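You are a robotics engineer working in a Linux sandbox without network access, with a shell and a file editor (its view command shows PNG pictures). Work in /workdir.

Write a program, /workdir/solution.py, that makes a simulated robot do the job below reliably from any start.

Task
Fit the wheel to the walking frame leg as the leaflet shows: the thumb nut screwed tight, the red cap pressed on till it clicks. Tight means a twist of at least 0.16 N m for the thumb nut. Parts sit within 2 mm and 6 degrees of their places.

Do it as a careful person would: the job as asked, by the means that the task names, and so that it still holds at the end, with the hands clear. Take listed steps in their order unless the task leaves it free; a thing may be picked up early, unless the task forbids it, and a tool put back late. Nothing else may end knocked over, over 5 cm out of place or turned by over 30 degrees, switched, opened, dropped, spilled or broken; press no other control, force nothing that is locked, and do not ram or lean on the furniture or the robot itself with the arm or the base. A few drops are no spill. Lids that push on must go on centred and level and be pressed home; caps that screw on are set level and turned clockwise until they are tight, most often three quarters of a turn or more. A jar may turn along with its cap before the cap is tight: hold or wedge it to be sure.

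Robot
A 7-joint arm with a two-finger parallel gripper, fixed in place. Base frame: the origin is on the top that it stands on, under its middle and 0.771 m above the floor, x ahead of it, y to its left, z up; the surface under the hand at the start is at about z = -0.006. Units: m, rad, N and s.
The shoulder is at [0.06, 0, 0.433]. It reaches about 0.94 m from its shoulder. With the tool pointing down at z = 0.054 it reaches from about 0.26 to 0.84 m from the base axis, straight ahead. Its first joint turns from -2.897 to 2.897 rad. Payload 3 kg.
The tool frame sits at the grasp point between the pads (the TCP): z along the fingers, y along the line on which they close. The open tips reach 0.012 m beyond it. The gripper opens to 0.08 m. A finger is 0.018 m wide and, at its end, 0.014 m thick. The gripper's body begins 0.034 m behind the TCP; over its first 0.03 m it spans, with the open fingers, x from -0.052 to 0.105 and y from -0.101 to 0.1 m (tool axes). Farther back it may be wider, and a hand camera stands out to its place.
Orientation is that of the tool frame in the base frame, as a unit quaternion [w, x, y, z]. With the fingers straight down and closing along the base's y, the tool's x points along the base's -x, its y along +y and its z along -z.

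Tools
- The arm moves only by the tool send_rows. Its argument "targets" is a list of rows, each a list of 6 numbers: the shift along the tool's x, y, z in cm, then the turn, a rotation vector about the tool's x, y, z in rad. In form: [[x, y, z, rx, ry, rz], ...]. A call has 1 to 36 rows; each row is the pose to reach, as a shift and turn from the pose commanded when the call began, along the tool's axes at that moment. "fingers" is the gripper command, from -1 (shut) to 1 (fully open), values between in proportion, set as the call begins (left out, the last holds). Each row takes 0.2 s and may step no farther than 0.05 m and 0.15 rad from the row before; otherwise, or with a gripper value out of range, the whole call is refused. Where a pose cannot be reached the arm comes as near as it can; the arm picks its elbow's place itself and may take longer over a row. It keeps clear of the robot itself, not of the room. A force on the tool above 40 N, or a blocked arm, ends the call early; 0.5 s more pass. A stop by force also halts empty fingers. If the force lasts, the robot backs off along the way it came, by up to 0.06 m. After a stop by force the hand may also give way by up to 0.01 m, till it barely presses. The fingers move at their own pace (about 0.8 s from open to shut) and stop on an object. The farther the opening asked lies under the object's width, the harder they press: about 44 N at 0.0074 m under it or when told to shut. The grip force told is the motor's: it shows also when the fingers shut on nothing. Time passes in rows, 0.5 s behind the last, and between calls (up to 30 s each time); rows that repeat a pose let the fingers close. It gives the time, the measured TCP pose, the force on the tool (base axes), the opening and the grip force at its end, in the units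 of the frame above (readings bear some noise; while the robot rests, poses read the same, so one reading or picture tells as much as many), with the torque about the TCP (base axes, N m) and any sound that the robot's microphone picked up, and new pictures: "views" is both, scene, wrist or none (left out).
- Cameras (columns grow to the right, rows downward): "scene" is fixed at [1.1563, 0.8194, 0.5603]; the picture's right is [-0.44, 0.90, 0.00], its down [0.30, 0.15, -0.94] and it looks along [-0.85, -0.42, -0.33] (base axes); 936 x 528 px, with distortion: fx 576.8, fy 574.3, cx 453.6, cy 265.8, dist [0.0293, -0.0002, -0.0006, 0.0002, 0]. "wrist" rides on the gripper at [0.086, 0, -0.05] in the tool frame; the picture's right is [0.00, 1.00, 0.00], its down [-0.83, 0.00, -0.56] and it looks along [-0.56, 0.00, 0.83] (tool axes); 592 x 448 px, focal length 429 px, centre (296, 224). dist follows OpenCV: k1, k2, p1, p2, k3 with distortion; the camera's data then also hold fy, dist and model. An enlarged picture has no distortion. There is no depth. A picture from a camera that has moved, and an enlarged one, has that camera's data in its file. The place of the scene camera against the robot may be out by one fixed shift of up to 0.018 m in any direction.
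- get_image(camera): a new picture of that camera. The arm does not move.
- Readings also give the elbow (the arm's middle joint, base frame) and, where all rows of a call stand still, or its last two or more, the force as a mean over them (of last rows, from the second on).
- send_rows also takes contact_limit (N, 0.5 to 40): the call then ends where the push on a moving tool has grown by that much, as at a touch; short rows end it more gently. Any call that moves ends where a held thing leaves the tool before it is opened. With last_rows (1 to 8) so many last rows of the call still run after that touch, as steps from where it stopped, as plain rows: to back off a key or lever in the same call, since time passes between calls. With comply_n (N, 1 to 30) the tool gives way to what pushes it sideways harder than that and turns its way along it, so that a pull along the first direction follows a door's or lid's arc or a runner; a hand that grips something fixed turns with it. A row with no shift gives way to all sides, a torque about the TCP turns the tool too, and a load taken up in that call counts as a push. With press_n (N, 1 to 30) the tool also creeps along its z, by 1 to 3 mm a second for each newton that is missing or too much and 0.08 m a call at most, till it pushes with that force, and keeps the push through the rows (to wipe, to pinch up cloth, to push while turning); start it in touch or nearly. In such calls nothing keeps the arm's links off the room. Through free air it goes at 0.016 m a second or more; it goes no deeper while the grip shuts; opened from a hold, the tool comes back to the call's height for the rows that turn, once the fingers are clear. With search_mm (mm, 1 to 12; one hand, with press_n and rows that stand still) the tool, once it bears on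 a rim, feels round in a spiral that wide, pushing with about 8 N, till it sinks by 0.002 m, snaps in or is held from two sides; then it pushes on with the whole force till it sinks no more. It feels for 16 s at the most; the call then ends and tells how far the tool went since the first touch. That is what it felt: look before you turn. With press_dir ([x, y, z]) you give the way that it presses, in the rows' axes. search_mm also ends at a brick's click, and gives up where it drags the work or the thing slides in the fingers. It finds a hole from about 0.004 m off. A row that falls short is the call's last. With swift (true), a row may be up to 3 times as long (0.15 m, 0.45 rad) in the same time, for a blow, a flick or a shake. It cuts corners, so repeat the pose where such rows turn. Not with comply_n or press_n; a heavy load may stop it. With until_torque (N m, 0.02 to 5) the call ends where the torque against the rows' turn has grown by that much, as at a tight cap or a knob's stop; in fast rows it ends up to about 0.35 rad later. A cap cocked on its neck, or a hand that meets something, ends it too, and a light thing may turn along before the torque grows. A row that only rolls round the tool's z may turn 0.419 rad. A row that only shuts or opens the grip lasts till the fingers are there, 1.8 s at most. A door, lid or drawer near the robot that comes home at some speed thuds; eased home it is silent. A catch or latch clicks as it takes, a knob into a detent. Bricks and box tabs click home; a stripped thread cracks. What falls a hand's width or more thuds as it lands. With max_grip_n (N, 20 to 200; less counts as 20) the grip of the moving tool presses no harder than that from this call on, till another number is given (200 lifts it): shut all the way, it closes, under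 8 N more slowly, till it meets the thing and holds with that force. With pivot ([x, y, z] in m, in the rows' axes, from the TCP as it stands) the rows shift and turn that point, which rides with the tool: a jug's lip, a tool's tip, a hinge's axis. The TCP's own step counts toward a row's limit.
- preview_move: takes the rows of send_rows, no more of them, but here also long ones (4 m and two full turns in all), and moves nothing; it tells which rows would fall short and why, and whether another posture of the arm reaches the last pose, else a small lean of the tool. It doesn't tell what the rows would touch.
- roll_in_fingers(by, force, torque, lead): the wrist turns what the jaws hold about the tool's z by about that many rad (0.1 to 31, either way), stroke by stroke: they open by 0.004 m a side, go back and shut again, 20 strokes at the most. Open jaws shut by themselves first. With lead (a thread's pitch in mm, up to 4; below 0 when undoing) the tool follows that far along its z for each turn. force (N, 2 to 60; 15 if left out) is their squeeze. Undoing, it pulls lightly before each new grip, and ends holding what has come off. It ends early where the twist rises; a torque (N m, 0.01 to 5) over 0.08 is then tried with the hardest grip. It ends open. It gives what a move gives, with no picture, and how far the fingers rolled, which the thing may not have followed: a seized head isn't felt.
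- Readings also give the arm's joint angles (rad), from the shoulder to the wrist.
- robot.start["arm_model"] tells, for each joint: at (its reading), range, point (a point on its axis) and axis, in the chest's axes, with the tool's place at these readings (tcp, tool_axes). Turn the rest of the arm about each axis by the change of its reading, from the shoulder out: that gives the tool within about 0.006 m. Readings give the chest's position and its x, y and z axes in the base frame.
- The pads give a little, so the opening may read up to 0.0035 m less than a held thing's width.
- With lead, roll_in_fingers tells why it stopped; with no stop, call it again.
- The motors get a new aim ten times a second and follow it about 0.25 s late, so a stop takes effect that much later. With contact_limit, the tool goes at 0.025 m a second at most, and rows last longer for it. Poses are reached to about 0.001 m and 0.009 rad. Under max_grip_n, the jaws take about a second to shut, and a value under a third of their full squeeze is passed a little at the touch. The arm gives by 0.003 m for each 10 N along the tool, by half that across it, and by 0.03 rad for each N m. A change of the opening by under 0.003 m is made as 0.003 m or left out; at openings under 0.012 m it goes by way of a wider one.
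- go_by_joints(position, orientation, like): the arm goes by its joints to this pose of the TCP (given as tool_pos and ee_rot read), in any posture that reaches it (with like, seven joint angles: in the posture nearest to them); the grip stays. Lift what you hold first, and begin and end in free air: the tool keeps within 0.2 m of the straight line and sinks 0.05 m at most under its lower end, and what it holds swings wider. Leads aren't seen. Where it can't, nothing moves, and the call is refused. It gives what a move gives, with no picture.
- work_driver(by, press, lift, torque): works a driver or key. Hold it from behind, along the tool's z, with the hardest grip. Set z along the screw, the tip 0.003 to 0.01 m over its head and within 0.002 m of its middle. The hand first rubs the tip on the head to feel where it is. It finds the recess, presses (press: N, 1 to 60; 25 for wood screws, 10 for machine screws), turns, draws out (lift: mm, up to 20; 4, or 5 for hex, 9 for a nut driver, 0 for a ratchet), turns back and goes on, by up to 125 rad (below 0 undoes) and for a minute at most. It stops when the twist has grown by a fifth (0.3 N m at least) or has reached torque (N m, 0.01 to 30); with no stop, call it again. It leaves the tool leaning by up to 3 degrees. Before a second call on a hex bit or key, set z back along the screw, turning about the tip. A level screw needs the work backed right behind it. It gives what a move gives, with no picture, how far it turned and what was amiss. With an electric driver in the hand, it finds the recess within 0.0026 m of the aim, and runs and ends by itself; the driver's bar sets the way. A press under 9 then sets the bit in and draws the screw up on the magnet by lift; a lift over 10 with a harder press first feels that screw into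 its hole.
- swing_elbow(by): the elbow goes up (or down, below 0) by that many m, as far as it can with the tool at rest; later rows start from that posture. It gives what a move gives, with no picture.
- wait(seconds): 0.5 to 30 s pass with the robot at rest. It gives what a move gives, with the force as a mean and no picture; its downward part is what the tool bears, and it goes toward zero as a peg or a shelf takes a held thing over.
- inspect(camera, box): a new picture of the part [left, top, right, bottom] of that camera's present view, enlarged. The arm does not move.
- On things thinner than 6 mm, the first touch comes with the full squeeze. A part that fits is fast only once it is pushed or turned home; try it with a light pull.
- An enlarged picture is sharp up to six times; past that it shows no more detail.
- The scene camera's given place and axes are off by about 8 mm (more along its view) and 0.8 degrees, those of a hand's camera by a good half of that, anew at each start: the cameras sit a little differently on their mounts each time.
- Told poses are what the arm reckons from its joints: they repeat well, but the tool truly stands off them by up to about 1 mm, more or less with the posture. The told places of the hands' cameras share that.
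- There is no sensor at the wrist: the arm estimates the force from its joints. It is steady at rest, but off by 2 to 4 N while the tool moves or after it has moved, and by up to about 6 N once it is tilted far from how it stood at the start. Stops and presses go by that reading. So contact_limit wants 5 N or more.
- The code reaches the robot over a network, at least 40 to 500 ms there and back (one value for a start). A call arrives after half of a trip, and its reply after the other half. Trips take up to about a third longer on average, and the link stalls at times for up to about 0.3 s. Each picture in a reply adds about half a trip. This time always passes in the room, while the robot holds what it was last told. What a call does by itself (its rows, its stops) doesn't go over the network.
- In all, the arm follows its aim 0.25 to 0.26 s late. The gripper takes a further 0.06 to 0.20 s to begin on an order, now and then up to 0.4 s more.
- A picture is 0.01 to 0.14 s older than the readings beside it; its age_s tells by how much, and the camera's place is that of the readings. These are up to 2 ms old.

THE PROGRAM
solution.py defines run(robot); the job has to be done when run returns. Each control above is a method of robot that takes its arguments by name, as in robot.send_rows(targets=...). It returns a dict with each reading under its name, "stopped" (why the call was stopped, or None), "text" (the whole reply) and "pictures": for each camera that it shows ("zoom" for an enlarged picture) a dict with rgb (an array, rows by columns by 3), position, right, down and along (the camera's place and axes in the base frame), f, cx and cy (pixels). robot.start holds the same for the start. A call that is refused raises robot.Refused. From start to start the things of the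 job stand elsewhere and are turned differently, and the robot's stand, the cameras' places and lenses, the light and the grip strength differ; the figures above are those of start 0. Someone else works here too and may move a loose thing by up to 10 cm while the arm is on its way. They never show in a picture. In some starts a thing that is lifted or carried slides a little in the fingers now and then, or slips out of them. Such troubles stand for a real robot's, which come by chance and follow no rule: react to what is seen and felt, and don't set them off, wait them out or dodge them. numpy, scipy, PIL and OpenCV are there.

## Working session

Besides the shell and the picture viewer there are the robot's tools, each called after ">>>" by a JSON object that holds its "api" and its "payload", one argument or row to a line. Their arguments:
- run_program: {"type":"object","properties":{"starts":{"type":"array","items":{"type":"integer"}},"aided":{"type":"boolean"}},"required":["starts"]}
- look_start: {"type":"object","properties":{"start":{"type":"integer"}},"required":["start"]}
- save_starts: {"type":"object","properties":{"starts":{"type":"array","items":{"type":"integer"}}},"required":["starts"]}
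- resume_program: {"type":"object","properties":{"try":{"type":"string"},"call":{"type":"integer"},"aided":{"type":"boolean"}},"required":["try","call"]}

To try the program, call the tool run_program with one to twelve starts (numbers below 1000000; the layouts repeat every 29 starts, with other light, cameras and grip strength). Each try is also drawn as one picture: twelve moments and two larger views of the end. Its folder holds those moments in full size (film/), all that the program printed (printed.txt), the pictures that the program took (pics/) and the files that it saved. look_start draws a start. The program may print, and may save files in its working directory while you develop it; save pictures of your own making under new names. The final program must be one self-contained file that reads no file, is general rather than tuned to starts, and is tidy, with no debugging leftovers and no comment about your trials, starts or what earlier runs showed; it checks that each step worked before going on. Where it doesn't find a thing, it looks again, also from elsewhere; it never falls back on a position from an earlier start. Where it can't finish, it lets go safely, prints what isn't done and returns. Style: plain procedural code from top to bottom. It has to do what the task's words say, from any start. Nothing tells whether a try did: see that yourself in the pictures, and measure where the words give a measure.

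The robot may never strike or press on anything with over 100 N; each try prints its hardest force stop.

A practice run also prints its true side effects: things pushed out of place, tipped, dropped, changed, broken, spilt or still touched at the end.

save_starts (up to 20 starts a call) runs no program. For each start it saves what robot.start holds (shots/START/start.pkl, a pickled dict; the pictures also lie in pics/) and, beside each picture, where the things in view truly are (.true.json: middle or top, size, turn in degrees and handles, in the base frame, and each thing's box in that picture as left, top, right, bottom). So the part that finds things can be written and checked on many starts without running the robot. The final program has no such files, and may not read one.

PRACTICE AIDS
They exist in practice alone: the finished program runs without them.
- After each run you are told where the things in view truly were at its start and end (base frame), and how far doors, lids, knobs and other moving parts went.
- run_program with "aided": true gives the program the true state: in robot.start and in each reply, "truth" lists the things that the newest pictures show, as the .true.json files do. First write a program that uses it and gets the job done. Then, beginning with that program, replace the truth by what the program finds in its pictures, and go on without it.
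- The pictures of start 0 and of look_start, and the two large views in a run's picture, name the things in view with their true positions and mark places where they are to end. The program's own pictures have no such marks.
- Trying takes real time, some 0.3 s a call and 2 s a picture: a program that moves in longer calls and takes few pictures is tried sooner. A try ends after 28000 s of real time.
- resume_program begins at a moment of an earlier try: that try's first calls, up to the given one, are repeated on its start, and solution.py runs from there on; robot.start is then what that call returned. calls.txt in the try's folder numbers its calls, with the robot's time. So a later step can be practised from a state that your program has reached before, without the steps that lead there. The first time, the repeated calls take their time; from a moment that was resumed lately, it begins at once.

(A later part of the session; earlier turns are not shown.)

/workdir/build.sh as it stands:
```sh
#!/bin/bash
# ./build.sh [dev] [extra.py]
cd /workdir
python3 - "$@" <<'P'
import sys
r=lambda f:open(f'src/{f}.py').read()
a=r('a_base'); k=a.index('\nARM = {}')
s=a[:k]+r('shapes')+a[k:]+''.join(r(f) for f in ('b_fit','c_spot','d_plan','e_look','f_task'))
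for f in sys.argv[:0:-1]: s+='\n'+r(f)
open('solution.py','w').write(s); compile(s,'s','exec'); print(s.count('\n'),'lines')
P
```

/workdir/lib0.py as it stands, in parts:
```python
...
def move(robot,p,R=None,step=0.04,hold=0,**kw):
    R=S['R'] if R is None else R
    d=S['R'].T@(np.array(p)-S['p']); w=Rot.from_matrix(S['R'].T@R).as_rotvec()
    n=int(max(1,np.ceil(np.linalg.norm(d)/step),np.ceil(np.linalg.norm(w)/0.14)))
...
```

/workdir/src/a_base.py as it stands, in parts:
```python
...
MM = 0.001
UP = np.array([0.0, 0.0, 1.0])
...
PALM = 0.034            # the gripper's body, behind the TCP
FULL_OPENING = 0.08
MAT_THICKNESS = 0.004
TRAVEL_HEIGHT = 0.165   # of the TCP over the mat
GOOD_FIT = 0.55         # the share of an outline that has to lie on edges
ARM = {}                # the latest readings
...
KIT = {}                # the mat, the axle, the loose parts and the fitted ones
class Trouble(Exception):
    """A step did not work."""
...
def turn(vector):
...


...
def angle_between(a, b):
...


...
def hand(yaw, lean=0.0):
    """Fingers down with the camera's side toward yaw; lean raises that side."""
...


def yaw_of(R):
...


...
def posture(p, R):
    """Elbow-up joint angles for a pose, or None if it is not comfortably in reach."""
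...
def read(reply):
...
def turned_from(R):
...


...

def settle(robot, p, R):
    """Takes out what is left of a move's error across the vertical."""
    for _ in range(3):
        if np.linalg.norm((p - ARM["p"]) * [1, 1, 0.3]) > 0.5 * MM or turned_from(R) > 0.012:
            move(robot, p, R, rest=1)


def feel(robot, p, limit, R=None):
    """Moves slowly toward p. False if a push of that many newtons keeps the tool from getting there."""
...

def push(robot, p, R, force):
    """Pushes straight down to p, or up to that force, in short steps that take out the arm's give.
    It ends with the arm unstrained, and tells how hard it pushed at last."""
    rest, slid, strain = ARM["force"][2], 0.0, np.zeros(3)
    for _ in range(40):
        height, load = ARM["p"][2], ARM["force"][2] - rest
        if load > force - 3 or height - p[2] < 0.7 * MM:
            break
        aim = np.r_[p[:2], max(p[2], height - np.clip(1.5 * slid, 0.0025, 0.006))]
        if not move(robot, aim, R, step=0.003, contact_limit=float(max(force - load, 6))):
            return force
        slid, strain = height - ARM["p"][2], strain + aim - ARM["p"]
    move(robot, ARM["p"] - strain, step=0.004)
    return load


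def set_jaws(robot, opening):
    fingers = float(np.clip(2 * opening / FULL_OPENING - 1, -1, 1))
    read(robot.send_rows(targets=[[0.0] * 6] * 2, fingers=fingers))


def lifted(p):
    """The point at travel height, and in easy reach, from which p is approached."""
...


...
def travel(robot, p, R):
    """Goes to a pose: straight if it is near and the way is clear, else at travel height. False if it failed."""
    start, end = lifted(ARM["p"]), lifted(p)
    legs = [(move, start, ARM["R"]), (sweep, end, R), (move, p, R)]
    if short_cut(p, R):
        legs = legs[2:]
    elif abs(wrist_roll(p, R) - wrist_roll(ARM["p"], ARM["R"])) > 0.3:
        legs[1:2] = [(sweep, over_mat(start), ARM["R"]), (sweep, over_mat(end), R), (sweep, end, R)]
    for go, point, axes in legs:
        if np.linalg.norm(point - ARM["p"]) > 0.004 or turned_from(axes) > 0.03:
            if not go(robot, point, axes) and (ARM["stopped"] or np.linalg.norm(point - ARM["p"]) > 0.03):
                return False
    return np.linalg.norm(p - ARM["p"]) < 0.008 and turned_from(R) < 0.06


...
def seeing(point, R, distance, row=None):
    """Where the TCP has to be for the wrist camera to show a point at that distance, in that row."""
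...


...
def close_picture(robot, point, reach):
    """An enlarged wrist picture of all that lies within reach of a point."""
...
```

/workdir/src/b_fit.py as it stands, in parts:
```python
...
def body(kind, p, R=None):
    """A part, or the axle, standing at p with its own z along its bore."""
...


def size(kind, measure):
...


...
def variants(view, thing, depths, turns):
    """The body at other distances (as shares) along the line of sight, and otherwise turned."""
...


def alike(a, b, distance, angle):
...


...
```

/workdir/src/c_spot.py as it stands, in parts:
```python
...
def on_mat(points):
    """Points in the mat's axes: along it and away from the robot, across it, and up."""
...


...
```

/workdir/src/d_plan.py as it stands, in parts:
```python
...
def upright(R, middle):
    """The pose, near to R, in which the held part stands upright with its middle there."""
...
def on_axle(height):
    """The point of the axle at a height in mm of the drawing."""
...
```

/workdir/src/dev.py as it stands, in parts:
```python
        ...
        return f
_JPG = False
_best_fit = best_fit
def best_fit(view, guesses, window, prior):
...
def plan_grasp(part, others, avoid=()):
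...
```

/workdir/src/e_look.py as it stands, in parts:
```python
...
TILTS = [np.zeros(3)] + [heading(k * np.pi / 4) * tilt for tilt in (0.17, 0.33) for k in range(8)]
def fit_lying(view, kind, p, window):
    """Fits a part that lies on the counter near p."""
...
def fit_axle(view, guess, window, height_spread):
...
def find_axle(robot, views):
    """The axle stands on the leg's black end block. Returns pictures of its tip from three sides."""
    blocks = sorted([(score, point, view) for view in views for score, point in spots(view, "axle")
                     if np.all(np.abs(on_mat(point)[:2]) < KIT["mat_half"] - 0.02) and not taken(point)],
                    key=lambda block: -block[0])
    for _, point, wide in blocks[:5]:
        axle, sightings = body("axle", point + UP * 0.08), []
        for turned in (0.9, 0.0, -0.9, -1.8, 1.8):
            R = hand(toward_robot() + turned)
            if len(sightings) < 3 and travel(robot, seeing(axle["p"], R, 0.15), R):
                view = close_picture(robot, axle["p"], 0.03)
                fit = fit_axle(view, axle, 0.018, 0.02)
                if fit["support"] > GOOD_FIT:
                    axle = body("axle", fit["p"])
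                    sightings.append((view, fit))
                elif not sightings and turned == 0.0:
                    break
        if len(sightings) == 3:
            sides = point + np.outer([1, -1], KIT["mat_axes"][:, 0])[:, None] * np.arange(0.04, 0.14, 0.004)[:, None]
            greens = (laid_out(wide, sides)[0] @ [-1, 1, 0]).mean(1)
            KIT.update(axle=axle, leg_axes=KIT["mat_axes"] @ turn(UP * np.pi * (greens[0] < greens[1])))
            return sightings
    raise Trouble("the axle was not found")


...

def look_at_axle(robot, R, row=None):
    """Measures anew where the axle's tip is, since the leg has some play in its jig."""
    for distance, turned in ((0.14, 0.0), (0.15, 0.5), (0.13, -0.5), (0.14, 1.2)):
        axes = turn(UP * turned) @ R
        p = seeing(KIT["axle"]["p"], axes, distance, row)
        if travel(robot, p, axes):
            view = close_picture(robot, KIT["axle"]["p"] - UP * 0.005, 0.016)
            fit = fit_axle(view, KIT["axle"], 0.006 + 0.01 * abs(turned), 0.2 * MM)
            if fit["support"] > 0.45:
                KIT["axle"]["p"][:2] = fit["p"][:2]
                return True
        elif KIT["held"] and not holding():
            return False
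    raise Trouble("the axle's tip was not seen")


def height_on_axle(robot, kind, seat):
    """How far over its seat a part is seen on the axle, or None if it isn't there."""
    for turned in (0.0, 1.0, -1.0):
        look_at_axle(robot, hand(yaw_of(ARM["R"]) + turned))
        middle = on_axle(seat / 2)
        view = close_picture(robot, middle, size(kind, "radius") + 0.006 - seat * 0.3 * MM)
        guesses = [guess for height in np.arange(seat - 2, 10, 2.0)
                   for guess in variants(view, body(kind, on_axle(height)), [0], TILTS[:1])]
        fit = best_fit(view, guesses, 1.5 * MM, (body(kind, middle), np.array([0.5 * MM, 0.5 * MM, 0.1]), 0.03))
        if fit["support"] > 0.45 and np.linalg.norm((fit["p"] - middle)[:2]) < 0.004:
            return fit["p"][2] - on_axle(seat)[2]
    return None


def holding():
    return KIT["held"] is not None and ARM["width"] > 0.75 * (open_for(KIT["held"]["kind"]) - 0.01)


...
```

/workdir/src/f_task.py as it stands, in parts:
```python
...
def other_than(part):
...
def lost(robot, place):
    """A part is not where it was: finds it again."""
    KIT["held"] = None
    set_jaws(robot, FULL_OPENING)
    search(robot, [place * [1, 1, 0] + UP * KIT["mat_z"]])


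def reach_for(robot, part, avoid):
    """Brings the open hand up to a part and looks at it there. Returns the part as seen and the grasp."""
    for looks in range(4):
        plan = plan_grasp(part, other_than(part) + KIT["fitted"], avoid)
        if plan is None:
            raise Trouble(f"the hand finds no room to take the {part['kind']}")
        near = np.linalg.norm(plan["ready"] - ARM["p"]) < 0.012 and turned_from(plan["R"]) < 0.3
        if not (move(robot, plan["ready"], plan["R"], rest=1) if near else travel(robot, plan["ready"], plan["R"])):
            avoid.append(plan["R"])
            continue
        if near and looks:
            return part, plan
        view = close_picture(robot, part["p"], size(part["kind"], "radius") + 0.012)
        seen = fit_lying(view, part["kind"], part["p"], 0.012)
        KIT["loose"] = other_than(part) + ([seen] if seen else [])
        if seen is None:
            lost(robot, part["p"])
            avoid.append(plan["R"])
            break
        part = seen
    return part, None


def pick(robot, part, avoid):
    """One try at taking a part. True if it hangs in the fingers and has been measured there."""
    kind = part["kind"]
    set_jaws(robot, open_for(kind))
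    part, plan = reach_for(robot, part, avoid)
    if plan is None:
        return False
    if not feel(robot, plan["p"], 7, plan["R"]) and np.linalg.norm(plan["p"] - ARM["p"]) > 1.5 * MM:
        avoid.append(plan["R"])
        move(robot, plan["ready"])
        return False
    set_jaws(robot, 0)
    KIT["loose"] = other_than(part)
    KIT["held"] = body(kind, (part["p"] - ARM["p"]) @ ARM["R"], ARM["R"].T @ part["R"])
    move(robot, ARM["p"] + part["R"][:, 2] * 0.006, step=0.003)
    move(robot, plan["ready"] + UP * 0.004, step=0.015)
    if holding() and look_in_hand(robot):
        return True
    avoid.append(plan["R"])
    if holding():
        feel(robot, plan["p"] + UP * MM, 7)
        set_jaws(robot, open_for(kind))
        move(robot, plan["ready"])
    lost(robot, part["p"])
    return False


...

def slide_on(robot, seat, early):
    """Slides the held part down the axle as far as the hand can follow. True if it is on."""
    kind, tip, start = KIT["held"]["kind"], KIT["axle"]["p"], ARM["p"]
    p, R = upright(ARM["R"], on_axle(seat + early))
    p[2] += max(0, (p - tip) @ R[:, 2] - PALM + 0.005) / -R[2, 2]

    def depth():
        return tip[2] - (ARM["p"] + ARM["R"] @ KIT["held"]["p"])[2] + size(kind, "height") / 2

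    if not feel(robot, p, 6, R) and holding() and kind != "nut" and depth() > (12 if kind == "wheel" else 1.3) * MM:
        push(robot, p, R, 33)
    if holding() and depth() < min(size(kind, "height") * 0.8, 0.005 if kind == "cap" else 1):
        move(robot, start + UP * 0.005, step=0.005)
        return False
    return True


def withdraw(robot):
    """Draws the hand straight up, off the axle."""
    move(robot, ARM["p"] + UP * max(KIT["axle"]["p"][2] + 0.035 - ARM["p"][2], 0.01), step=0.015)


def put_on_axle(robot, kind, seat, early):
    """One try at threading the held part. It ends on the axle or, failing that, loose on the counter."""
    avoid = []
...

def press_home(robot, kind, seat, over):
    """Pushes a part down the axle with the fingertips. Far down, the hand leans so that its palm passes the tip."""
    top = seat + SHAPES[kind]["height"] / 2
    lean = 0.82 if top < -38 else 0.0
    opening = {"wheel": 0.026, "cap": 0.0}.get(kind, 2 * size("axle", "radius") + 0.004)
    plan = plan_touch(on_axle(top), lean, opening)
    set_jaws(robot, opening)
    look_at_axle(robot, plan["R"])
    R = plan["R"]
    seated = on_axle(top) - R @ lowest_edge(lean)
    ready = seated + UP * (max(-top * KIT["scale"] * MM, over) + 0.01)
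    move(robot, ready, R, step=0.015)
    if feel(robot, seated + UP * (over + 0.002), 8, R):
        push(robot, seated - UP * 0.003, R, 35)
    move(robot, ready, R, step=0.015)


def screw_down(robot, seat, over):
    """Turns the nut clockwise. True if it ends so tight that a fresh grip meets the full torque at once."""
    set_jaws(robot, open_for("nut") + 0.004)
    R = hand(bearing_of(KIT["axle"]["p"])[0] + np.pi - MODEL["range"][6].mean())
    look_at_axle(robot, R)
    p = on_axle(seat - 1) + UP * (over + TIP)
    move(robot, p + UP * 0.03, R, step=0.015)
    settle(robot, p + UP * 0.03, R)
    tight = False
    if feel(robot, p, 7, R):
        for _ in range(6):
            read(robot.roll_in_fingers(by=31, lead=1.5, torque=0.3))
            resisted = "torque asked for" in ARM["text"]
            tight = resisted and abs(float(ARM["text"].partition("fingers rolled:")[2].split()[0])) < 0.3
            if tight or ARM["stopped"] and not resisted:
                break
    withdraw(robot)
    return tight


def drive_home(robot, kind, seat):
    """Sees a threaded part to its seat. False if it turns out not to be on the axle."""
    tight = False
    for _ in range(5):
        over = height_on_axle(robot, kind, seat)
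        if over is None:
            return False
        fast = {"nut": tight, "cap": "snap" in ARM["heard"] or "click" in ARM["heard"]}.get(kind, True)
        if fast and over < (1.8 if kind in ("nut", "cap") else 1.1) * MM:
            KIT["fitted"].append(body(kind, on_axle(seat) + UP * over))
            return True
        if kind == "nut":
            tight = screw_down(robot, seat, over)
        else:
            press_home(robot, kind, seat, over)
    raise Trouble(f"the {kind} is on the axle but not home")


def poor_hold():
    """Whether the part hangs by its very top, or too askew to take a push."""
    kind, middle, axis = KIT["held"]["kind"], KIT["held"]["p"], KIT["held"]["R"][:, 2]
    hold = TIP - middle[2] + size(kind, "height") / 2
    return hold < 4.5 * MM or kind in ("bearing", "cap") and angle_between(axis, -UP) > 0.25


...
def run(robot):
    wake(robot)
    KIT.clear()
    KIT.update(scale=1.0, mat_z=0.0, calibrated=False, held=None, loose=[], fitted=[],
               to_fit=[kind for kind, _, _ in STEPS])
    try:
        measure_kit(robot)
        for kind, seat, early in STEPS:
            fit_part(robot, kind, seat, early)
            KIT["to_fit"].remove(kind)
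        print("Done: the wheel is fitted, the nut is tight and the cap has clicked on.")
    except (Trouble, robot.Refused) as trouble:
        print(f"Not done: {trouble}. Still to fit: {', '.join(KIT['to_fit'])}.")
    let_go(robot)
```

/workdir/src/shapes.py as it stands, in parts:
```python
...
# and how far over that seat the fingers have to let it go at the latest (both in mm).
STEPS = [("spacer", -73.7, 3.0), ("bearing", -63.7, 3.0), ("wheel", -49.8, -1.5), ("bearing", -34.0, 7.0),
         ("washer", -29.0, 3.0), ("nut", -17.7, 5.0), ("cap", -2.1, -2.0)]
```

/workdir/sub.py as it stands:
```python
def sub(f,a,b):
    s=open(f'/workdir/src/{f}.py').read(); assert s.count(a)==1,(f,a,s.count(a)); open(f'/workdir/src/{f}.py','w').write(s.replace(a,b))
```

View /tmp/s.png

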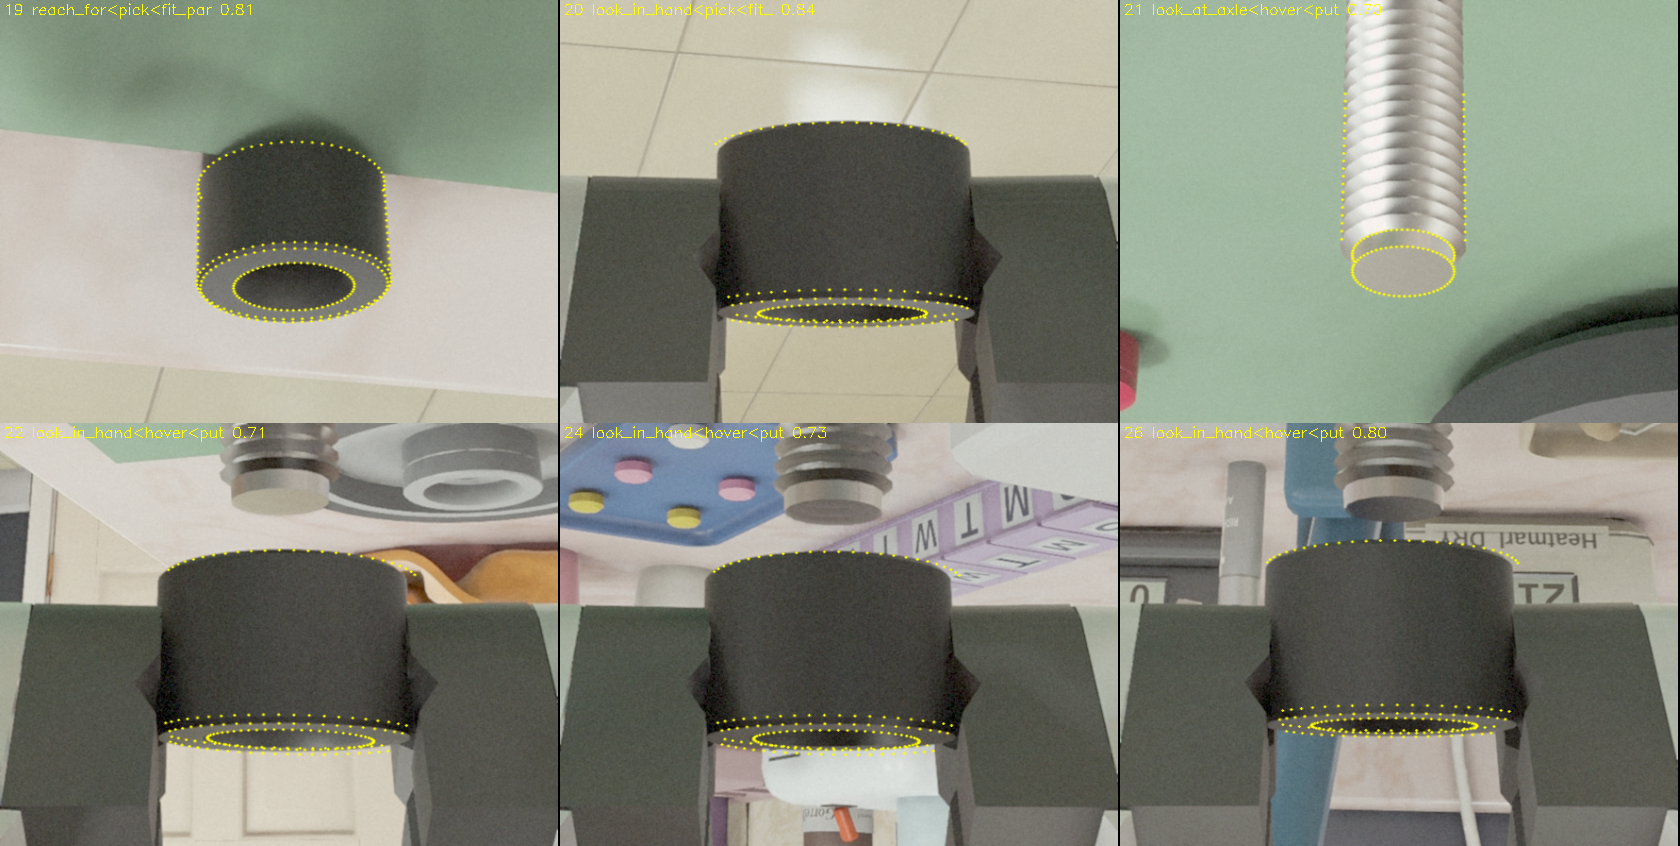

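```bash
cd /workdir && cat > /tmp/e.py <<'E'
exec(open('/workdir/sub.py').read())
def cut(f,a,b,new):
    s=open(f'/workdir/src/{f}.py').read(); i=s.index(a); j=s.index(b,i) if b else len(s); open(f'/workdir/src/{f}.py','w').write(s[:i]+new+s[j:])
sub('a_base','''    start, end = lifted(ARM["p"]), lifted(p)
''','''    if posture(p, R) is None:
        return False
    start, end = lifted(ARM["p"]), lifted(p)
''')
cut('a_base','def push(','def set_jaws(','''def push(robot, p, R, force):
    """Pushes straight down: to p, to that force or to a snap. Short steps take out the arm's give."""
    rest, heard, slid, strain = ARM["force"][2], ARM["heard"], 0.0, np.zeros(3)
    for _ in range(40):
        height, room = ARM["p"][2], force - (ARM["force"][2] - rest)
        if room < 1 or height - p[2] < 0.7 * MM or ARM["heard"].count("snap") > heard.count("snap"):
            break
        depth = min(slid + np.clip(room * GIVE, MM, 2.5 * MM), 0.006)
        aim = np.r_[p[:2], max(p[2], height - depth)]
        if not move(robot, aim, R, step=0.003, contact_limit=float(max(room + 2, 6))):
            return
        slid, strain = max(height - ARM["p"][2], 0), strain + aim - ARM["p"]
    move(robot, ARM["p"] - strain, step=0.004)


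''')
sub('a_base','''FULL_OPENING = 0.08
''','''FULL_OPENING = 0.08
GIVE = 0.0003           # of the arm, for each newton along the tool
''')
cut('shapes','STEPS = [',None,'''STEPS = [("spacer", -73.4, 3.0), ("bearing", -63.7, 3.0), ("wheel", -49.7, -1.5), ("bearing", -33.6, 7.0),
         ("washer", -27.9, 2.5), ("nut", -17.7, 5.0), ("cap", -2.1, -3.0)]
''')
sub('e_look','''key=lambda block: -block[0])''','''key=lambda block: 4 * np.linalg.norm(on_mat(block[1])[:2]) - block[0])''')
cut('e_look','def look_at_axle(','def holding(','''def look_at_axle(robot, R, row=None):
    """Measures anew where the axle's tip is, since the leg has some play in its jig."""
    for distance, turned in ((0.14, 0.0), (0.15, 0.5), (0.13, -0.5), (0.14, 1.2)):
        axes = turn(UP * turned) @ R
        if travel(robot, seeing(KIT["axle"]["p"], axes, distance, row), axes):
            view = close_picture(robot, KIT["axle"]["p"] - UP * 0.005, 0.016 + 0.01 * abs(turned))
            guess = body("cap", KIT["axle"]["p"]) if KIT["capped"] else KIT["axle"]
            fit = fit_axle(view, guess, 0.006 + 0.01 * abs(turned), 0.003 if KIT["capped"] else 0.2 * MM)
            if fit["support"] > 0.45:
                KIT["axle"]["p"][:2] = fit["p"][:2]
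                return True
        elif KIT["held"] and not holding():
            return False
    raise Trouble("the axle's tip was not seen")


def height_on_axle(robot, kind, seat):
    """How far over its seat a part is seen on the axle, or None if it isn't there."""
    for turned in (0.0, 1.0, -2.0):
        look_at_axle(robot, hand(yaw_of(ARM["R"]) + turned))
        middle = on_axle(seat / 2)
        view = close_picture(robot, middle, size(kind, "radius") + 0.006 - seat * 0.3 * MM)
        guesses = [guess for height in np.arange(seat - 2, 10, 2.0)
                   for guess in variants(view, body(kind, on_axle(height)), [0], TILTS[:1])]
        fit = best_fit(view, guesses, 1.5 * MM, (body(kind, middle), np.array([0.5 * MM, 0.5 * MM, 0.1]), 0.03))
        if fit["support"] > 0.45 and np.linalg.norm((fit["p"] - middle)[:2]) < 0.004:
            return fit["p"][2] - on_axle(seat)[2]
    return None


''')
cut('f_task','def reach_for(','def pick(','''def reach_for(robot, part, avoid):
    """Brings the open hand up to a part and looks at it there. Returns the part as seen and the grasp."""
    for looks in range(5):
        plan = plan_grasp(part, other_than(part) + KIT["fitted"], avoid)
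        if plan is None:
            raise Trouble(f"the hand finds no room to take the {part['kind']}")
        near = np.linalg.norm(plan["ready"] - ARM["p"]) < 0.012 and turned_from(plan["R"]) < 0.3
        if not (move(robot, plan["ready"], plan["R"], rest=1) if near else travel(robot, plan["ready"], plan["R"])):
            avoid.append(plan["R"])
            continue
        view = close_picture(robot, part["p"], size(part["kind"], "radius") + 0.012)
        seen = fit_lying(view, part["kind"], part["p"], 0.012)
        KIT["loose"] = other_than(part) + ([seen] if seen else [])
        if seen is None:
            lost(robot, part["p"])
            avoid.append(plan["R"])
            break
        if alike(seen, part, 1.5 * MM, 0.05):
            plan.update(p=plan["p"] + seen["p"] - part["p"], ready=plan["ready"] + seen["p"] - part["p"])
            settle(robot, plan["ready"], plan["R"], 1.2 * MM)
            return seen, plan
        part = seen
    return part, None


''')
sub('f_task','for looks in range(5)','for _ in range(5)')
sub('a_base','def settle(robot, p, R):','def settle(robot, p, R, within=0.5 * MM):')
sub('a_base','> 0.5 * MM or turned_from(R) > 0.012','> within or turned_from(R) > 25 * within')
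cut('f_task','def slide_on(','def withdraw(','''def slide_on(robot, seat, early):
    """Slides the held part down the axle as far as the hand can follow. True if it is on.
    Where it catches on the tip, it is lifted and tried a little to the side."""
    kind, tip = KIT["held"]["kind"], KIT["axle"]["p"]
    end, R = upright(ARM["R"], on_axle(seat + early))
    end[2] += max(0, (end - tip) @ R[:, 2] - PALM + 0.005) / -R[2, 2]

    def depth():
        return tip[2] - (ARM["p"] + ARM["R"] @ KIT["held"]["p"])[2] + size(kind, "height") / 2

    for x, y in ((0, 0), (1.5, 0), (-1.5, 0), (0, 1.3), (0, -1.3)):
        p = end + hand(yaw_of(R)) @ [x * MM, y * MM, 0]
        settle(robot, np.r_[p[:2], ARM["p"][2]], R, 0.7 * MM)
        if not feel(robot, p, 6, R) and holding() and kind != "nut" and depth() > (12 if kind == "wheel" else 1.6) * MM:
            push(robot, p, R, 30)
        if not holding():
            return False
        if depth() > min(size(kind, "height") * 0.8, 0.005 if kind == "cap" else 1):
            return True
        move(robot, ARM["p"] + UP * (depth() + 0.004), R, step=0.005)
    return False


''')
sub('f_task','''            KIT["held"] = None
            withdraw(robot)
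            return True''','''            KIT.update(held=None, capped=kind == "cap")
            withdraw(robot)
            return True''')
sub('f_task','calibrated=False, held=None,','calibrated=False, capped=False, held=None,')
sub('f_task','def press_home(robot, kind, seat, over):','def press_home(robot, kind, seat, over, force):')
sub('f_task','R, 35)','R, force)')
cut('f_task','def drive_home(','def poor_hold(','''def drive_home(robot, kind, seat):
    """Sees a threaded part to its seat. False if it turns out not to be on the axle."""
    tight = False
    for attempt in range(5):
        over = height_on_axle(robot, kind, seat)
        if over is None:
            return False
        fast = {"nut": tight, "cap": "snap" in ARM["heard"]}.get(kind, over < MM or attempt > 1)
        if fast and over < (2.5 if kind == "cap" else 1.8) * MM:
            KIT["fitted"].append(body(kind, on_axle(seat) + UP * over))
            return True
        if kind == "nut":
            tight = screw_down(robot, seat, over)
        else:
            press_home(robot, kind, seat, over, 34 if attempt else 30)
    raise Trouble(f"the {kind} is on the axle but not home")


''')
sub('f_task','''    return hold < 4.5 * MM or kind in ("bearing", "cap") and angle_between(axis, -UP) > 0.25''','''    return kind != "wheel" and (hold < min(4.5 * MM, size(kind, "height") / 2) or angle_between(axis, -UP) > 0.22)''')
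sub('f_task','''or too askew to take a push."""''','''or too askew to be measured and pushed well."""''')
sub('f_task','''            if tight or ARM["stopped"] and not resisted:
                break
''','''            if tight or ARM["stopped"] and not resisted:
                break
            move(robot, np.r_[p[:2], ARM["p"][2]])
''')
E
python3 /tmp/e.py && cat >> sub.py <<'E'
def cut(f,a,b,new):
    s=open(f'/workdir/src/{f}.py').read(); i=s.index(a); j=s.index(b,i) if b else len(s); open(f'/workdir/src/{f}.py','w').write(s[:i]+new+s[j:])
E
sed -i 's/^_JPG = False/_JPG = True/' src/dev.py; ./build.sh dev
```

```text
1418 lines
```

>>> {"api": "run_program", "payload": {
  "starts": [5,6,7,8,9,10,11,15],
  "aided": true
}}

```text
start 5: the program ran to its end; ended at 840 s after 351 calls; force stops 0; side effects: none; picture: runs/014_start5/film.png
truly, at the start (base frame, m): walking frame leg middle [0.121, -0.385, 0.052], turned -82.0 degrees; axle spacer middle [0.005, -0.504, 0.002], turned -80.0 degrees; ball bearing middle [0.017, -0.399, 0.0], turned 108.0 degrees; frame wheel middle [0.096, -0.768, 0.014], turned -96.0 degrees; ball bearing middle [0.011, -0.299, 0.0], turned -82.0 degrees; thick washer middle [0.05, -0.629, 0.006], turned -82.0 degrees; thumb nut middle [0.005, -0.567, 0.004], turned 156.0 degrees; axle cap middle [0.142, -0.592, 0.004], turned 26.0 degrees; wheel jig middle [0.105, -0.523, 0.006], turned -82.0 degrees
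truly, at the end (base frame, m): walking frame leg middle [0.121, -0.383, 0.052], turned -83.0 degrees; frame wheel middle [0.138, -0.516, 0.057], turned -95.0 degrees; ball bearing middle [0.137, -0.516, 0.072], turned -86.0 degrees; thick washer middle [0.137, -0.516, 0.078], turned -86.0 degrees; thumb nut middle [0.138, -0.516, 0.089], turned -8.0 degrees; axle cap middle [0.138, -0.516, 0.105], turned 27.0 degrees; crusher lever middle [0.328, -0.52, 0.136], turned to 80.0 degrees (shut 0.0, open 80.0); wheel jig middle [0.105, -0.523, 0.006], turned -82.0 degrees; tablet crusher middle [0.338, -0.592, 0.025], turned 8.0 degrees; right hearing aid middle [0.385, -0.418, 0.001], turned -82.0 degrees; hearing aid dish middle [0.382, -0.395, -0.001], turned -82.0 degrees; left hearing aid middle [0.379, -0.372, 0.001], turned -82.0 degrees; tablet middle [0.282, -0.776, -0.001], turned 8.0 degrees; comb middle [0.292, -0.245, -0.005], turned -84.0 degrees; tablet middle [0.322, -0.771, -0.001], turned 8.0 degrees; sunday lid middle [0.414, -0.719, 0.016], turned to -0.0 degrees (shut 0.0, open 115.0)
truly, parts that move: crusher lever turns from 0 (shut) to 80 (open) degrees: 80 at the start, 80 to 80 on the way, 80 at the end; sunday lid turns from 0 (shut) to 115 (open) degrees: -0 at the start, -0 to -0 on the way, -0 at the end; top hearing drawer slides from 0 (shut) to 380 (open) mm: 0 at the start, 0 to 0 on the way, 0 at the end; top tablet drawer slides from 0 (shut) to 380 (open) mm: 0 at the start, 0 to 0 on the way, 0 at the end; middle tablet drawer slides from 0 (shut) to 380 (open) mm: 0 at the start, 0 to 0 on the way, 0 at the end
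Done: the wheel is fitted, the nut is tight and the cap has clicked on.

start 6: the program ran to its end; ended at 234 s after 195 calls; force stops 0; side effects: none; picture: runs/014_start6/film.png
truly, at the start (base frame, m): walking frame leg middle [0.29, 0.121, 0.051], turned 13.0 degrees; axle spacer middle [0.384, 0.054, 0.003], turned -106.0 degrees; ball bearing middle [0.291, -0.035, -0.002], turned -9.0 degrees; frame wheel middle [0.712, 0.14, 0.014], turned -22.0 degrees; ball bearing middle [0.34, -0.015, 0.0], turned -57.0 degrees; thick washer middle [0.53, 0.076, 0.007], turned 13.0 degrees; thumb nut middle [0.567, 0.251, 0.005], turned -1.0 degrees; axle cap middle [0.583, 0.185, 0.005], turned 112.0 degrees; crusher lever middle [0.397, 0.341, 0.138], turned to 80.0 degrees (shut 0.0, open 80.0); wheel jig middle [0.423, 0.119, 0.007], turned 13.0 degrees; tablet crusher middle [0.469, 0.358, 0.027], turned 103.0 degrees; tablet middle [0.658, 0.321, 0.0], turned 103.0 degrees; tablet middle [0.648, 0.359, 0.0], turned 103.0 degrees; tablet middle [0.701, 0.331, 0.0], turned 103.0 degrees; tablet counting tray middle [0.697, 0.35, -0.001], turned 13.0 degrees; sunday lid middle [0.587, 0.446, 0.017], turned to -0.0 degrees (shut 0.0, open 115.0)
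truly, at the end (base frame, m): walking frame leg middle [0.29, 0.121, 0.051], turned 13.0 degrees; axle spacer middle [0.416, 0.151, 0.031], turned -106.0 degrees; ball bearing middle [0.291, -0.035, -0.002], turned -9.0 degrees; frame wheel middle [0.712, 0.14, 0.014], turned -22.0 degrees; ball bearing middle [0.416, 0.15, 0.041], turned -58.0 degrees; thick washer middle [0.53, 0.076, 0.007], turned 13.0 degrees; thumb nut middle [0.567, 0.251, 0.005], turned -1.0 degrees; axle cap middle [0.583, 0.185, 0.005], turned 112.0 degrees; crusher lever middle [0.397, 0.341, 0.138], turned to 80.0 degrees (shut 0.0, open 80.0); wheel jig middle [0.423, 0.119, 0.007], turned 13.0 degrees; tablet crusher middle [0.469, 0.358, 0.027], turned 103.0 degrees; hearing aid dish middle [0.268, 0.382, 0.001], turned 13.0 degrees; tablet middle [0.658, 0.321, 0.0], turned 103.0 degrees; tablet middle [0.648, 0.359, 0.0], turned 103.0 degrees; comb middle [0.128, 0.276, -0.004], turned 11.0 degrees; sunday lid middle [0.587, 0.446, 0.017], turned to -0.0 degrees (shut 0.0, open 115.0)
truly, parts that move: crusher lever turns from 0 (shut) to 80 (open) degrees: 80 at the start, 80 to 80 on the way, 80 at the end; sunday lid turns from 0 (shut) to 115 (open) degrees: -0 at the start, -0 to -0 on the way, -0 at the end; top hearing drawer slides from 0 (shut) to 380 (open) mm: 0 at the start, 0 to 0 on the way, 0 at the end; monday lid turns from 0 (shut) to 115 (open) degrees: -0 at the start, -0 to -0 on the way, -0 at the end; top tablet drawer slides from 0 (shut) to 380 (open) mm: 0 at the start, 0 to 0 on the way, 0 at the end
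Not done: the hand finds no room to take the cap. Still to fit: wheel, bearing, washer, nut, cap.

start 7: the program ran to its end; ended at 587 s after 344 calls; force stops 0; side effects: none; picture: runs/014_start7/film.png
truly, at the start (base frame, m): walking frame leg middle [0.214, 0.242, 0.049], turned 36.0 degrees; axle spacer middle [0.328, 0.251, 0.0], turned -39.0 degrees; ball bearing middle [0.255, 0.125, -0.002], turned 140.0 degrees; frame wheel middle [0.584, 0.473, 0.012], turned 154.0 degrees; ball bearing middle [0.28, 0.093, -0.006], turned -153.0 degrees; thick washer middle [0.462, 0.293, 0.004], turned 36.0 degrees; thumb nut middle [0.412, 0.315, 0.002], turned 36.0 degrees; axle cap middle [0.521, 0.29, 0.001], turned 82.0 degrees; crusher lever middle [0.235, 0.488, 0.134], turned to 80.0 degrees (shut 0.0, open 80.0); hearing aid dryer start button middle [0.068, 0.648, 0.048], slid to -0.0 (shut 0.0, open 0.003); rechargeable battery middle [0.137, 0.615, 0.015], turned 126.0 degrees; right hearing aid middle [0.119, 0.491, -0.001], turned 36.0 degrees; rechargeable battery middle [0.161, 0.632, 0.015], turned 126.0 degrees; hearing aid dish middle [0.1, 0.478, -0.003], turned 36.0 degrees; tablet crusher middle [0.295, 0.531, 0.023], turned 126.0 degrees; hearing aid dryer lid middle [0.006, 0.677, 0.052], turned to -0.0 degrees (shut 0.0, open 105.0)
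truly, at the end (base frame, m): walking frame leg middle [0.212, 0.241, 0.049], turned 36.0 degrees; frame wheel middle [0.321, 0.32, 0.054], turned 154.0 degrees; thumb nut middle [0.321, 0.319, 0.087], turned -56.0 degrees; axle cap middle [0.321, 0.319, 0.103], turned 98.0 degrees; crusher lever middle [0.235, 0.488, 0.134], turned to 80.0 degrees (shut 0.0, open 80.0); wheel jig middle [0.342, 0.292, 0.004], turned 35.0 degrees; tablet crusher middle [0.295, 0.531, 0.023], turned 126.0 degrees; right hearing aid middle [0.119, 0.491, -0.001], turned 36.0 degrees; hearing aid dish middle [0.1, 0.478, -0.003], turned 36.0 degrees; tablet middle [0.484, 0.568, -0.003], turned 126.0 degrees; tablet middle [0.461, 0.6, -0.003], turned 126.0 degrees; comb middle [0.01, 0.328, -0.007], turned 34.0 degrees; sunday lid middle [0.372, 0.658, 0.014], turned to -0.0 degrees (shut 0.0, open 115.0); tablet middle [0.521, 0.594, -0.003], turned 126.0 degrees; tablet counting tray middle [0.509, 0.61, -0.005], turned 36.0 degrees; rechargeable battery middle [0.137, 0.615, 0.015], turned 126.0 degrees
truly, parts that move: crusher lever turns from 0 (shut) to 80 (open) degrees: 80 at the start, 80 to 80 on the way, 80 at the end; hearing aid dryer start button slides from 0 (shut) to 3 (open) mm: -0 at the start, -0 to -0 on the way, -0 at the end; hearing aid dryer lid turns from 0 (shut) to 105 (open) degrees: -0 at the start, -0 to -0 on the way, -0 at the end; top hearing drawer slides from 0 (shut) to 380 (open) mm: 46.6 at the start, 46.6 to 46.6 on the way, 46.6 at the end; top tablet drawer slides from 0 (shut) to 380 (open) mm: 0 at the start, 0 to 0 on the way, 0 at the end; sunday lid turns from 0 (shut) to 115 (open) degrees: -0 at the start, -0 to -0 on the way, -0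 at the end
Done: the wheel is fitted, the nut is tight and the cap has clicked on.

start 8: the program ran to its end; ended at 573 s after 323 calls; force stops 0; side effects: none; picture: runs/014_start8/film.png
truly, at the start (base frame, m): walking frame leg middle [0.071, -0.32, 0.047], turned -86.0 degrees; axle spacer middle [-0.008, -0.406, 0.001], turned 41.0 degrees; ball bearing middle [-0.061, -0.334, -0.001], turned 80.0 degrees; frame wheel middle [0.031, -0.671, 0.012], turned 26.0 degrees; ball bearing middle [-0.08, -0.28, -0.005], turned -35.0 degrees; thick washer middle [-0.011, -0.545, 0.004], turned -86.0 degrees; thumb nut middle [0.109, -0.532, 0.003], turned 91.0 degrees; axle cap middle [0.129, -0.605, 0.002], turned -17.0 degrees; crusher lever middle [0.27, -0.46, 0.135], turned to 80.0 degrees (shut 0.0, open 80.0); wheel jig middle [0.047, -0.449, 0.004], turned -86.0 degrees
truly, at the end (base frame, m): walking frame leg middle [0.07, -0.319, 0.047], turned -86.0 degrees; frame wheel middle [0.079, -0.446, 0.052], turned 25.0 degrees; ball bearing middle [0.079, -0.445, 0.067], turned -29.0 degrees; thumb nut middle [0.079, -0.446, 0.083], turned -121.0 degrees; axle cap middle [0.079, -0.446, 0.099], turned -17.0 degrees; crusher lever middle [0.27, -0.46, 0.135], turned to 80.0 degrees (shut 0.0, open 80.0); wheel jig middle [0.047, -0.449, 0.004], turned -86.0 degrees; tablet crusher middle [0.275, -0.533, 0.024], turned 4.0 degrees; right hearing aid middle [0.334, -0.362, 0.0], turned -86.0 degrees; hearing aid dish middle [0.332, -0.339, -0.002], turned -86.0 degrees; left hearing aid middle [0.331, -0.316, 0.0], turned -86.0 degrees; tablet middle [0.208, -0.713, -0.002], turned 4.0 degrees; tablet middle [0.247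, -0.71, -0.002], turned 4.0 degrees; comb middle [0.251, -0.184, -0.006], turned -88.0 degrees; sunday lid middle [0.343, -0.665, 0.015], turned to -0.0 degrees (shut 0.0, open 115.0); rechargeable battery middle [0.429, -0.442, 0.016], turned 4.0 degrees
truly, parts that move: crusher lever turns from 0 (shut) to 80 (open) degrees: 80 at the start, 80 to 80 on the way, 80 at the end; sunday lid turns from 0 (shut) to 115 (open) degrees: -0 at the start, -0 to -0 on the way, -0 at the end; top hearing drawer slides from 0 (shut) to 380 (open) mm: 64.3 at the start, 64.3 to 64.3 on the way, 64.3 at the end
Done: the wheel is fitted, the nut is tight and the cap has clicked on.

start 9: the program ran to its end; ended at 254 s after 156 calls; force stops 0; side effects: none; picture: runs/014_start9/film.png
truly, at the start (base frame, m): walking frame leg middle [0.061, 0.393, 0.052], turned 75.0 degrees; axle spacer middle [0.21, 0.491, 0.004], turned 3.0 degrees; ball bearing middle [0.145, 0.339, 0.002], turned 75.0 degrees; frame wheel middle [0.208, 0.755, 0.015], turned -90.0 degrees; ball bearing middle [0.193, 0.323, 0.0], turned 4.0 degrees; thick washer middle [0.215, 0.586, 0.008], turned 75.0 degrees; thumb nut middle [0.131, 0.644, 0.006], turned 155.0 degrees; axle cap middle [0.114, 0.561, 0.005], turned -55.0 degrees
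truly, at the end (base frame, m): walking frame leg middle [0.061, 0.393, 0.052], turned 75.0 degrees; axle spacer middle [0.095, 0.519, 0.032], turned 3.0 degrees; ball bearing middle [0.095, 0.52, 0.042], turned 56.0 degrees; frame wheel middle [0.208, 0.755, 0.015], turned -90.0 degrees; ball bearing middle [0.193, 0.323, 0.0], turned 4.0 degrees; thick washer middle [0.215, 0.586, 0.008], turned 75.0 degrees; thumb nut middle [0.131, 0.644, 0.006], turned 155.0 degrees; axle cap middle [0.114, 0.561, 0.005], turned -55.0 degrees; crusher lever middle [-0.082, 0.593, 0.138], turned to 80.0 degrees (shut 0.0, open 80.0); wheel jig middle [0.126, 0.511, 0.008], turned 75.0 degrees; tablet crusher middle [-0.063, 0.664, 0.027], turned 165.0 degrees; tablet middle [0.059, 0.813, 0.001], turned 165.0 degrees; tablet middle [0.02, 0.823, 0.001], turned 165.0 degrees; tablet middle [0.071, 0.856, 0.001], turned 165.0 degrees; tablet counting tray middle [0.051, 0.861, -0.001], turned 75.0 degrees; tablet middle [0.032, 0.867, 0.001], turned 165.0 degrees
truly, parts that move: crusher lever turns from 0 (shut) to 80 (open) degrees: 80 at the start, 80 to 80 on the way, 80 at the end; top hearing drawer slides from 0 (shut) to 380 (open) mm: 52.5 at the start, 52.5 to 52.5 on the way, 52.5 at the end; top tablet drawer slides from 0 (shut) to 380 (open) mm: 0 at the start, 0 to 0 on the way, 0 at the end; sunday lid turns from 0 (shut) to 115 (open) degrees: -0 at the start, -0 to -0 on the way, -0 at the end
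Not done: the hand finds no room to take the cap. Still to fit: wheel, bearing, washer, nut, cap.

start 10: the program ran to its end; ended at 563 s after 344 calls; force stops 1, the hardest at 40 N; side effects: none; picture: runs/014_start10/film.png
truly, at the start (base frame, m): walking frame leg middle [0.186, 0.325, 0.051], turned 48.0 degrees; axle spacer middle [0.345, 0.296, 0.003], turned -24.0 degrees; ball bearing middle [0.249, 0.247, 0.002], turned 64.0 degrees; frame wheel middle [0.451, 0.576, 0.015], turned -73.0 degrees; ball bearing middle [0.308, 0.239, -0.002], turned 45.0 degrees; thick washer middle [0.404, 0.424, 0.008], turned 48.0 degrees; thumb nut middle [0.348, 0.411, 0.006], turned -28.0 degrees; axle cap middle [0.309, 0.48, 0.005], turned -24.0 degrees; wheel jig middle [0.295, 0.398, 0.008], turned 48.0 degrees
truly, at the end (base frame, m): walking frame leg middle [0.186, 0.325, 0.051], turned 48.0 degrees; frame wheel middle [0.271, 0.419, 0.056], turned -73.0 degrees; ball bearing middle [0.271, 0.419, 0.07], turned 57.0 degrees; thumb nut middle [0.271, 0.419, 0.086], turned -67.0 degrees; axle cap middle [0.271, 0.419, 0.102], turned -24.0 degrees; crusher lever middle [0.146, 0.566, 0.139], turned to 80.0 degrees (shut 0.0, open 80.0); wheel jig middle [0.295, 0.398, 0.008], turned 48.0 degrees; tablet crusher middle [0.195, 0.62, 0.028], turned 138.0 degrees; right hearing aid middle [0.032, 0.543, 0.004], turned 48.0 degrees; hearing aid dish middle [0.017, 0.525, 0.002], turned 48.0 degrees; left hearing aid middle [0.002, 0.508, 0.004], turned 48.0 degrees; tablet middle [0.371, 0.698, 0.001], turned 138.0 degrees; tablet middle [0.342, 0.725, 0.001], turned 138.0 degrees; comb middle [-0.037, 0.359, -0.003], turned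 46.0 degrees; sunday lid middle [0.242, 0.761, 0.018], turned to -0.0 degrees (shut 0.0, open 115.0); tablet middle [0.401, 0.732, 0.001], turned 138.0 degrees
truly, parts that move: crusher lever turns from 0 (shut) to 80 (open) degrees: 80 at the start, 80 to 80 on the way, 80 at the end; top hearing drawer slides from 0 (shut) to 380 (open) mm: 0 at the start, 0 to 0 on the way, 0 at the end; top tablet drawer slides from 0 (shut) to 380 (open) mm: 0 at the start, 0 to 0 on the way, 0 at the end; sunday lid turns from 0 (shut) to 115 (open) degrees: -0 at the start, -0 to -0 on the way, -0 at the end
Done: the wheel is fitted, the nut is tight and the cap has clicked on.

start 11: the program ran to its end; ended at 647 s after 353 calls; force stops 1, the hardest at 40 N; side effects: none; picture: runs/014_start11/film.png
truly, at the start (base frame, m): walking frame leg middle [0.098, -0.375, 0.047], turned -82.0 degrees; axle spacer middle [0.147, -0.414, 0.0], turned -2.0 degrees; ball bearing middle [-0.037, -0.397, -0.002], turned 109.0 degrees; frame wheel middle [0.125, -0.817, 0.01], turned -37.0 degrees; ball bearing middle [-0.049, -0.335, -0.003], turned -109.0 degrees; thick washer middle [0.032, -0.606, 0.004], turned -82.0 degrees; thumb nut middle [0.022, -0.659, 0.002], turned -64.0 degrees; axle cap middle [0.118, -0.636, 0.002], turned -118.0 degrees; wheel jig middle [0.083, -0.505, 0.004], turned -82.0 degrees; crusher lever middle [0.307, -0.5, 0.135], turned to 80.0 degrees (shut 0.0, open 80.0)
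truly, at the end (base frame, m): walking frame leg middle [0.098, -0.375, 0.047], turned -82.0 degrees; frame wheel middle [0.116, -0.501, 0.052], turned 38.0 degrees; ball bearing middle [0.116, -0.501, 0.067], turned 115.0 degrees; thumb nut middle [0.116, -0.501, 0.083], turned 156.0 degrees; axle cap middle [0.116, -0.501, 0.098], turned -119.0 degrees; crusher lever middle [0.307, -0.5, 0.135], turned to 80.0 degrees (shut 0.0, open 80.0); wheel jig middle [0.083, -0.505, 0.004], turned -82.0 degrees; tablet crusher middle [0.317, -0.573, 0.024], turned 8.0 degrees; right hearing aid middle [0.363, -0.398, 0.0], turned -82.0 degrees; hearing aid dish middle [0.36, -0.375, -0.002], turned -82.0 degrees; left hearing aid middle [0.357, -0.352, 0.0], turned -82.0 degrees; comb middle [0.268, -0.226, -0.007], turned -84.0 degrees; tablet middle [0.263, -0.757, -0.002], turned 8.0 degrees; tablet middle [0.303, -0.752, -0.002], turned 8.0 degrees; rechargeable battery middle [0.464, -0.471, 0.016], turned 8.0 degrees; sunday lid middle [0.395, -0.699, 0.014], turned to -0.0 degrees (shut 0.0, open 115.0)
truly, parts that move: crusher lever turns from 0 (shut) to 80 (open) degrees: 80 at the start, 80 to 80 on the way, 80 at the end; sunday lid turns from 0 (shut) to 115 (open) degrees: -0 at the start, -0 to -0 on the way, -0 at the end; top hearing drawer slides from 0 (shut) to 380 (open) mm: 0 at the start, 0 to 0 on the way, 0 at the end; hearing aid dryer start button slides from 0 (shut) to 3 (open) mm: -0 at the start, -0 to -0 on the way, -0 at the end; top tablet drawer slides from 0 (shut) to 380 (open) mm: 0 at the start, 0 to 0 on the way, 0 at the end
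Done: the wheel is fitted, the nut is tight and the cap has clicked on.

start 15: the program ran to its end; ended at 158 s after 135 calls; force stops 0; side effects: none; picture: runs/014_start15/film.png
truly, at the start (base frame, m): walking frame leg middle [0.183, 0.309, 0.055], turned 45.0 degrees; axle spacer middle [0.144, 0.419, 0.001], turned -64.0 degrees; ball bearing middle [0.295, 0.193, -0.001], turned -33.0 degrees; frame wheel middle [0.49, 0.588, 0.017], turned 43.0 degrees; ball bearing middle [0.182, 0.167, 0.003], turned 45.0 degrees; thick washer middle [0.421, 0.402, 0.009], turned 45.0 degrees; thumb nut middle [0.354, 0.448, 0.007], turned -44.0 degrees; axle cap middle [0.459, 0.464, 0.006], turned -99.0 degrees; crusher lever middle [0.164, 0.556, 0.139], turned to 80.0 degrees (shut 0.0, open 80.0); left hearing aid middle [0.016, 0.506, 0.004], turned 45.0 degrees; hearing aid dish middle [0.032, 0.522, 0.002], turned 45.0 degrees; tablet crusher middle [0.215, 0.608, 0.028], turned 135.0 degrees; wheel jig middle [0.303, 0.381, 0.009], turned 45.0 degrees; rechargeable battery middle [0.045, 0.663, 0.02], turned 135.0 degrees; comb middle [-0.031, 0.359, -0.003], turned 43.0 degrees; rechargeable battery middle [0.066, 0.685, 0.02], turned 135.0 degrees
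truly, at the end (base frame, m): walking frame leg middle [0.183, 0.308, 0.055], turned 45.0 degrees; axle spacer middle [0.278, 0.404, 0.034], turned -63.0 degrees; ball bearing middle [0.278, 0.404, 0.044], turned -14.0 degrees; frame wheel middle [0.49, 0.588, 0.017], turned 43.0 degrees; ball bearing middle [0.182, 0.167, 0.003], turned 45.0 degrees; thick washer middle [0.421, 0.402, 0.009], turned 45.0 degrees; thumb nut middle [0.354, 0.448, 0.007], turned -44.0 degrees; axle cap middle [0.459, 0.464, 0.006], turned -99.0 degrees; crusher lever middle [0.164, 0.556, 0.139], turned to 80.0 degrees (shut 0.0, open 80.0); wheel jig middle [0.303, 0.381, 0.009], turned 45.0 degrees; tablet crusher middle [0.215, 0.608, 0.028], turned 135.0 degrees; hearing aid dish middle [0.032, 0.522, 0.002], turned 45.0 degrees; left hearing aid middle [0.016, 0.506, 0.004], turned 45.0 degrees; tablet middle [0.395, 0.676, 0.002], turned 135.0 degrees; tablet middle [0.367, 0.704, 0.002], turned 135.0 degrees; sunday lid middle [0.269, 0.746, 0.018], turned to -0.0 degrees (shut 0.0, open 115.0)
truly, parts that move: crusher lever turns from 0 (shut) to 80 (open) degrees: 80 at the start, 80 to 80 on the way, 80 at the end; top hearing drawer slides from 0 (shut) to 380 (open) mm: 65 at the start, 65 to 65 on the way, 65 at the end; top tablet drawer slides from 0 (shut) to 380 (open) mm: 0 at the start, 0 to 0 on the way, 0 at the end; sunday lid turns from 0 (shut) to 115 (open) degrees: -0 at the start, -0 to -0 on the way, -0 at the end
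Not done: the hand finds no room to take the bearing. Still to fit: wheel, bearing, washer, nut, cap.
```

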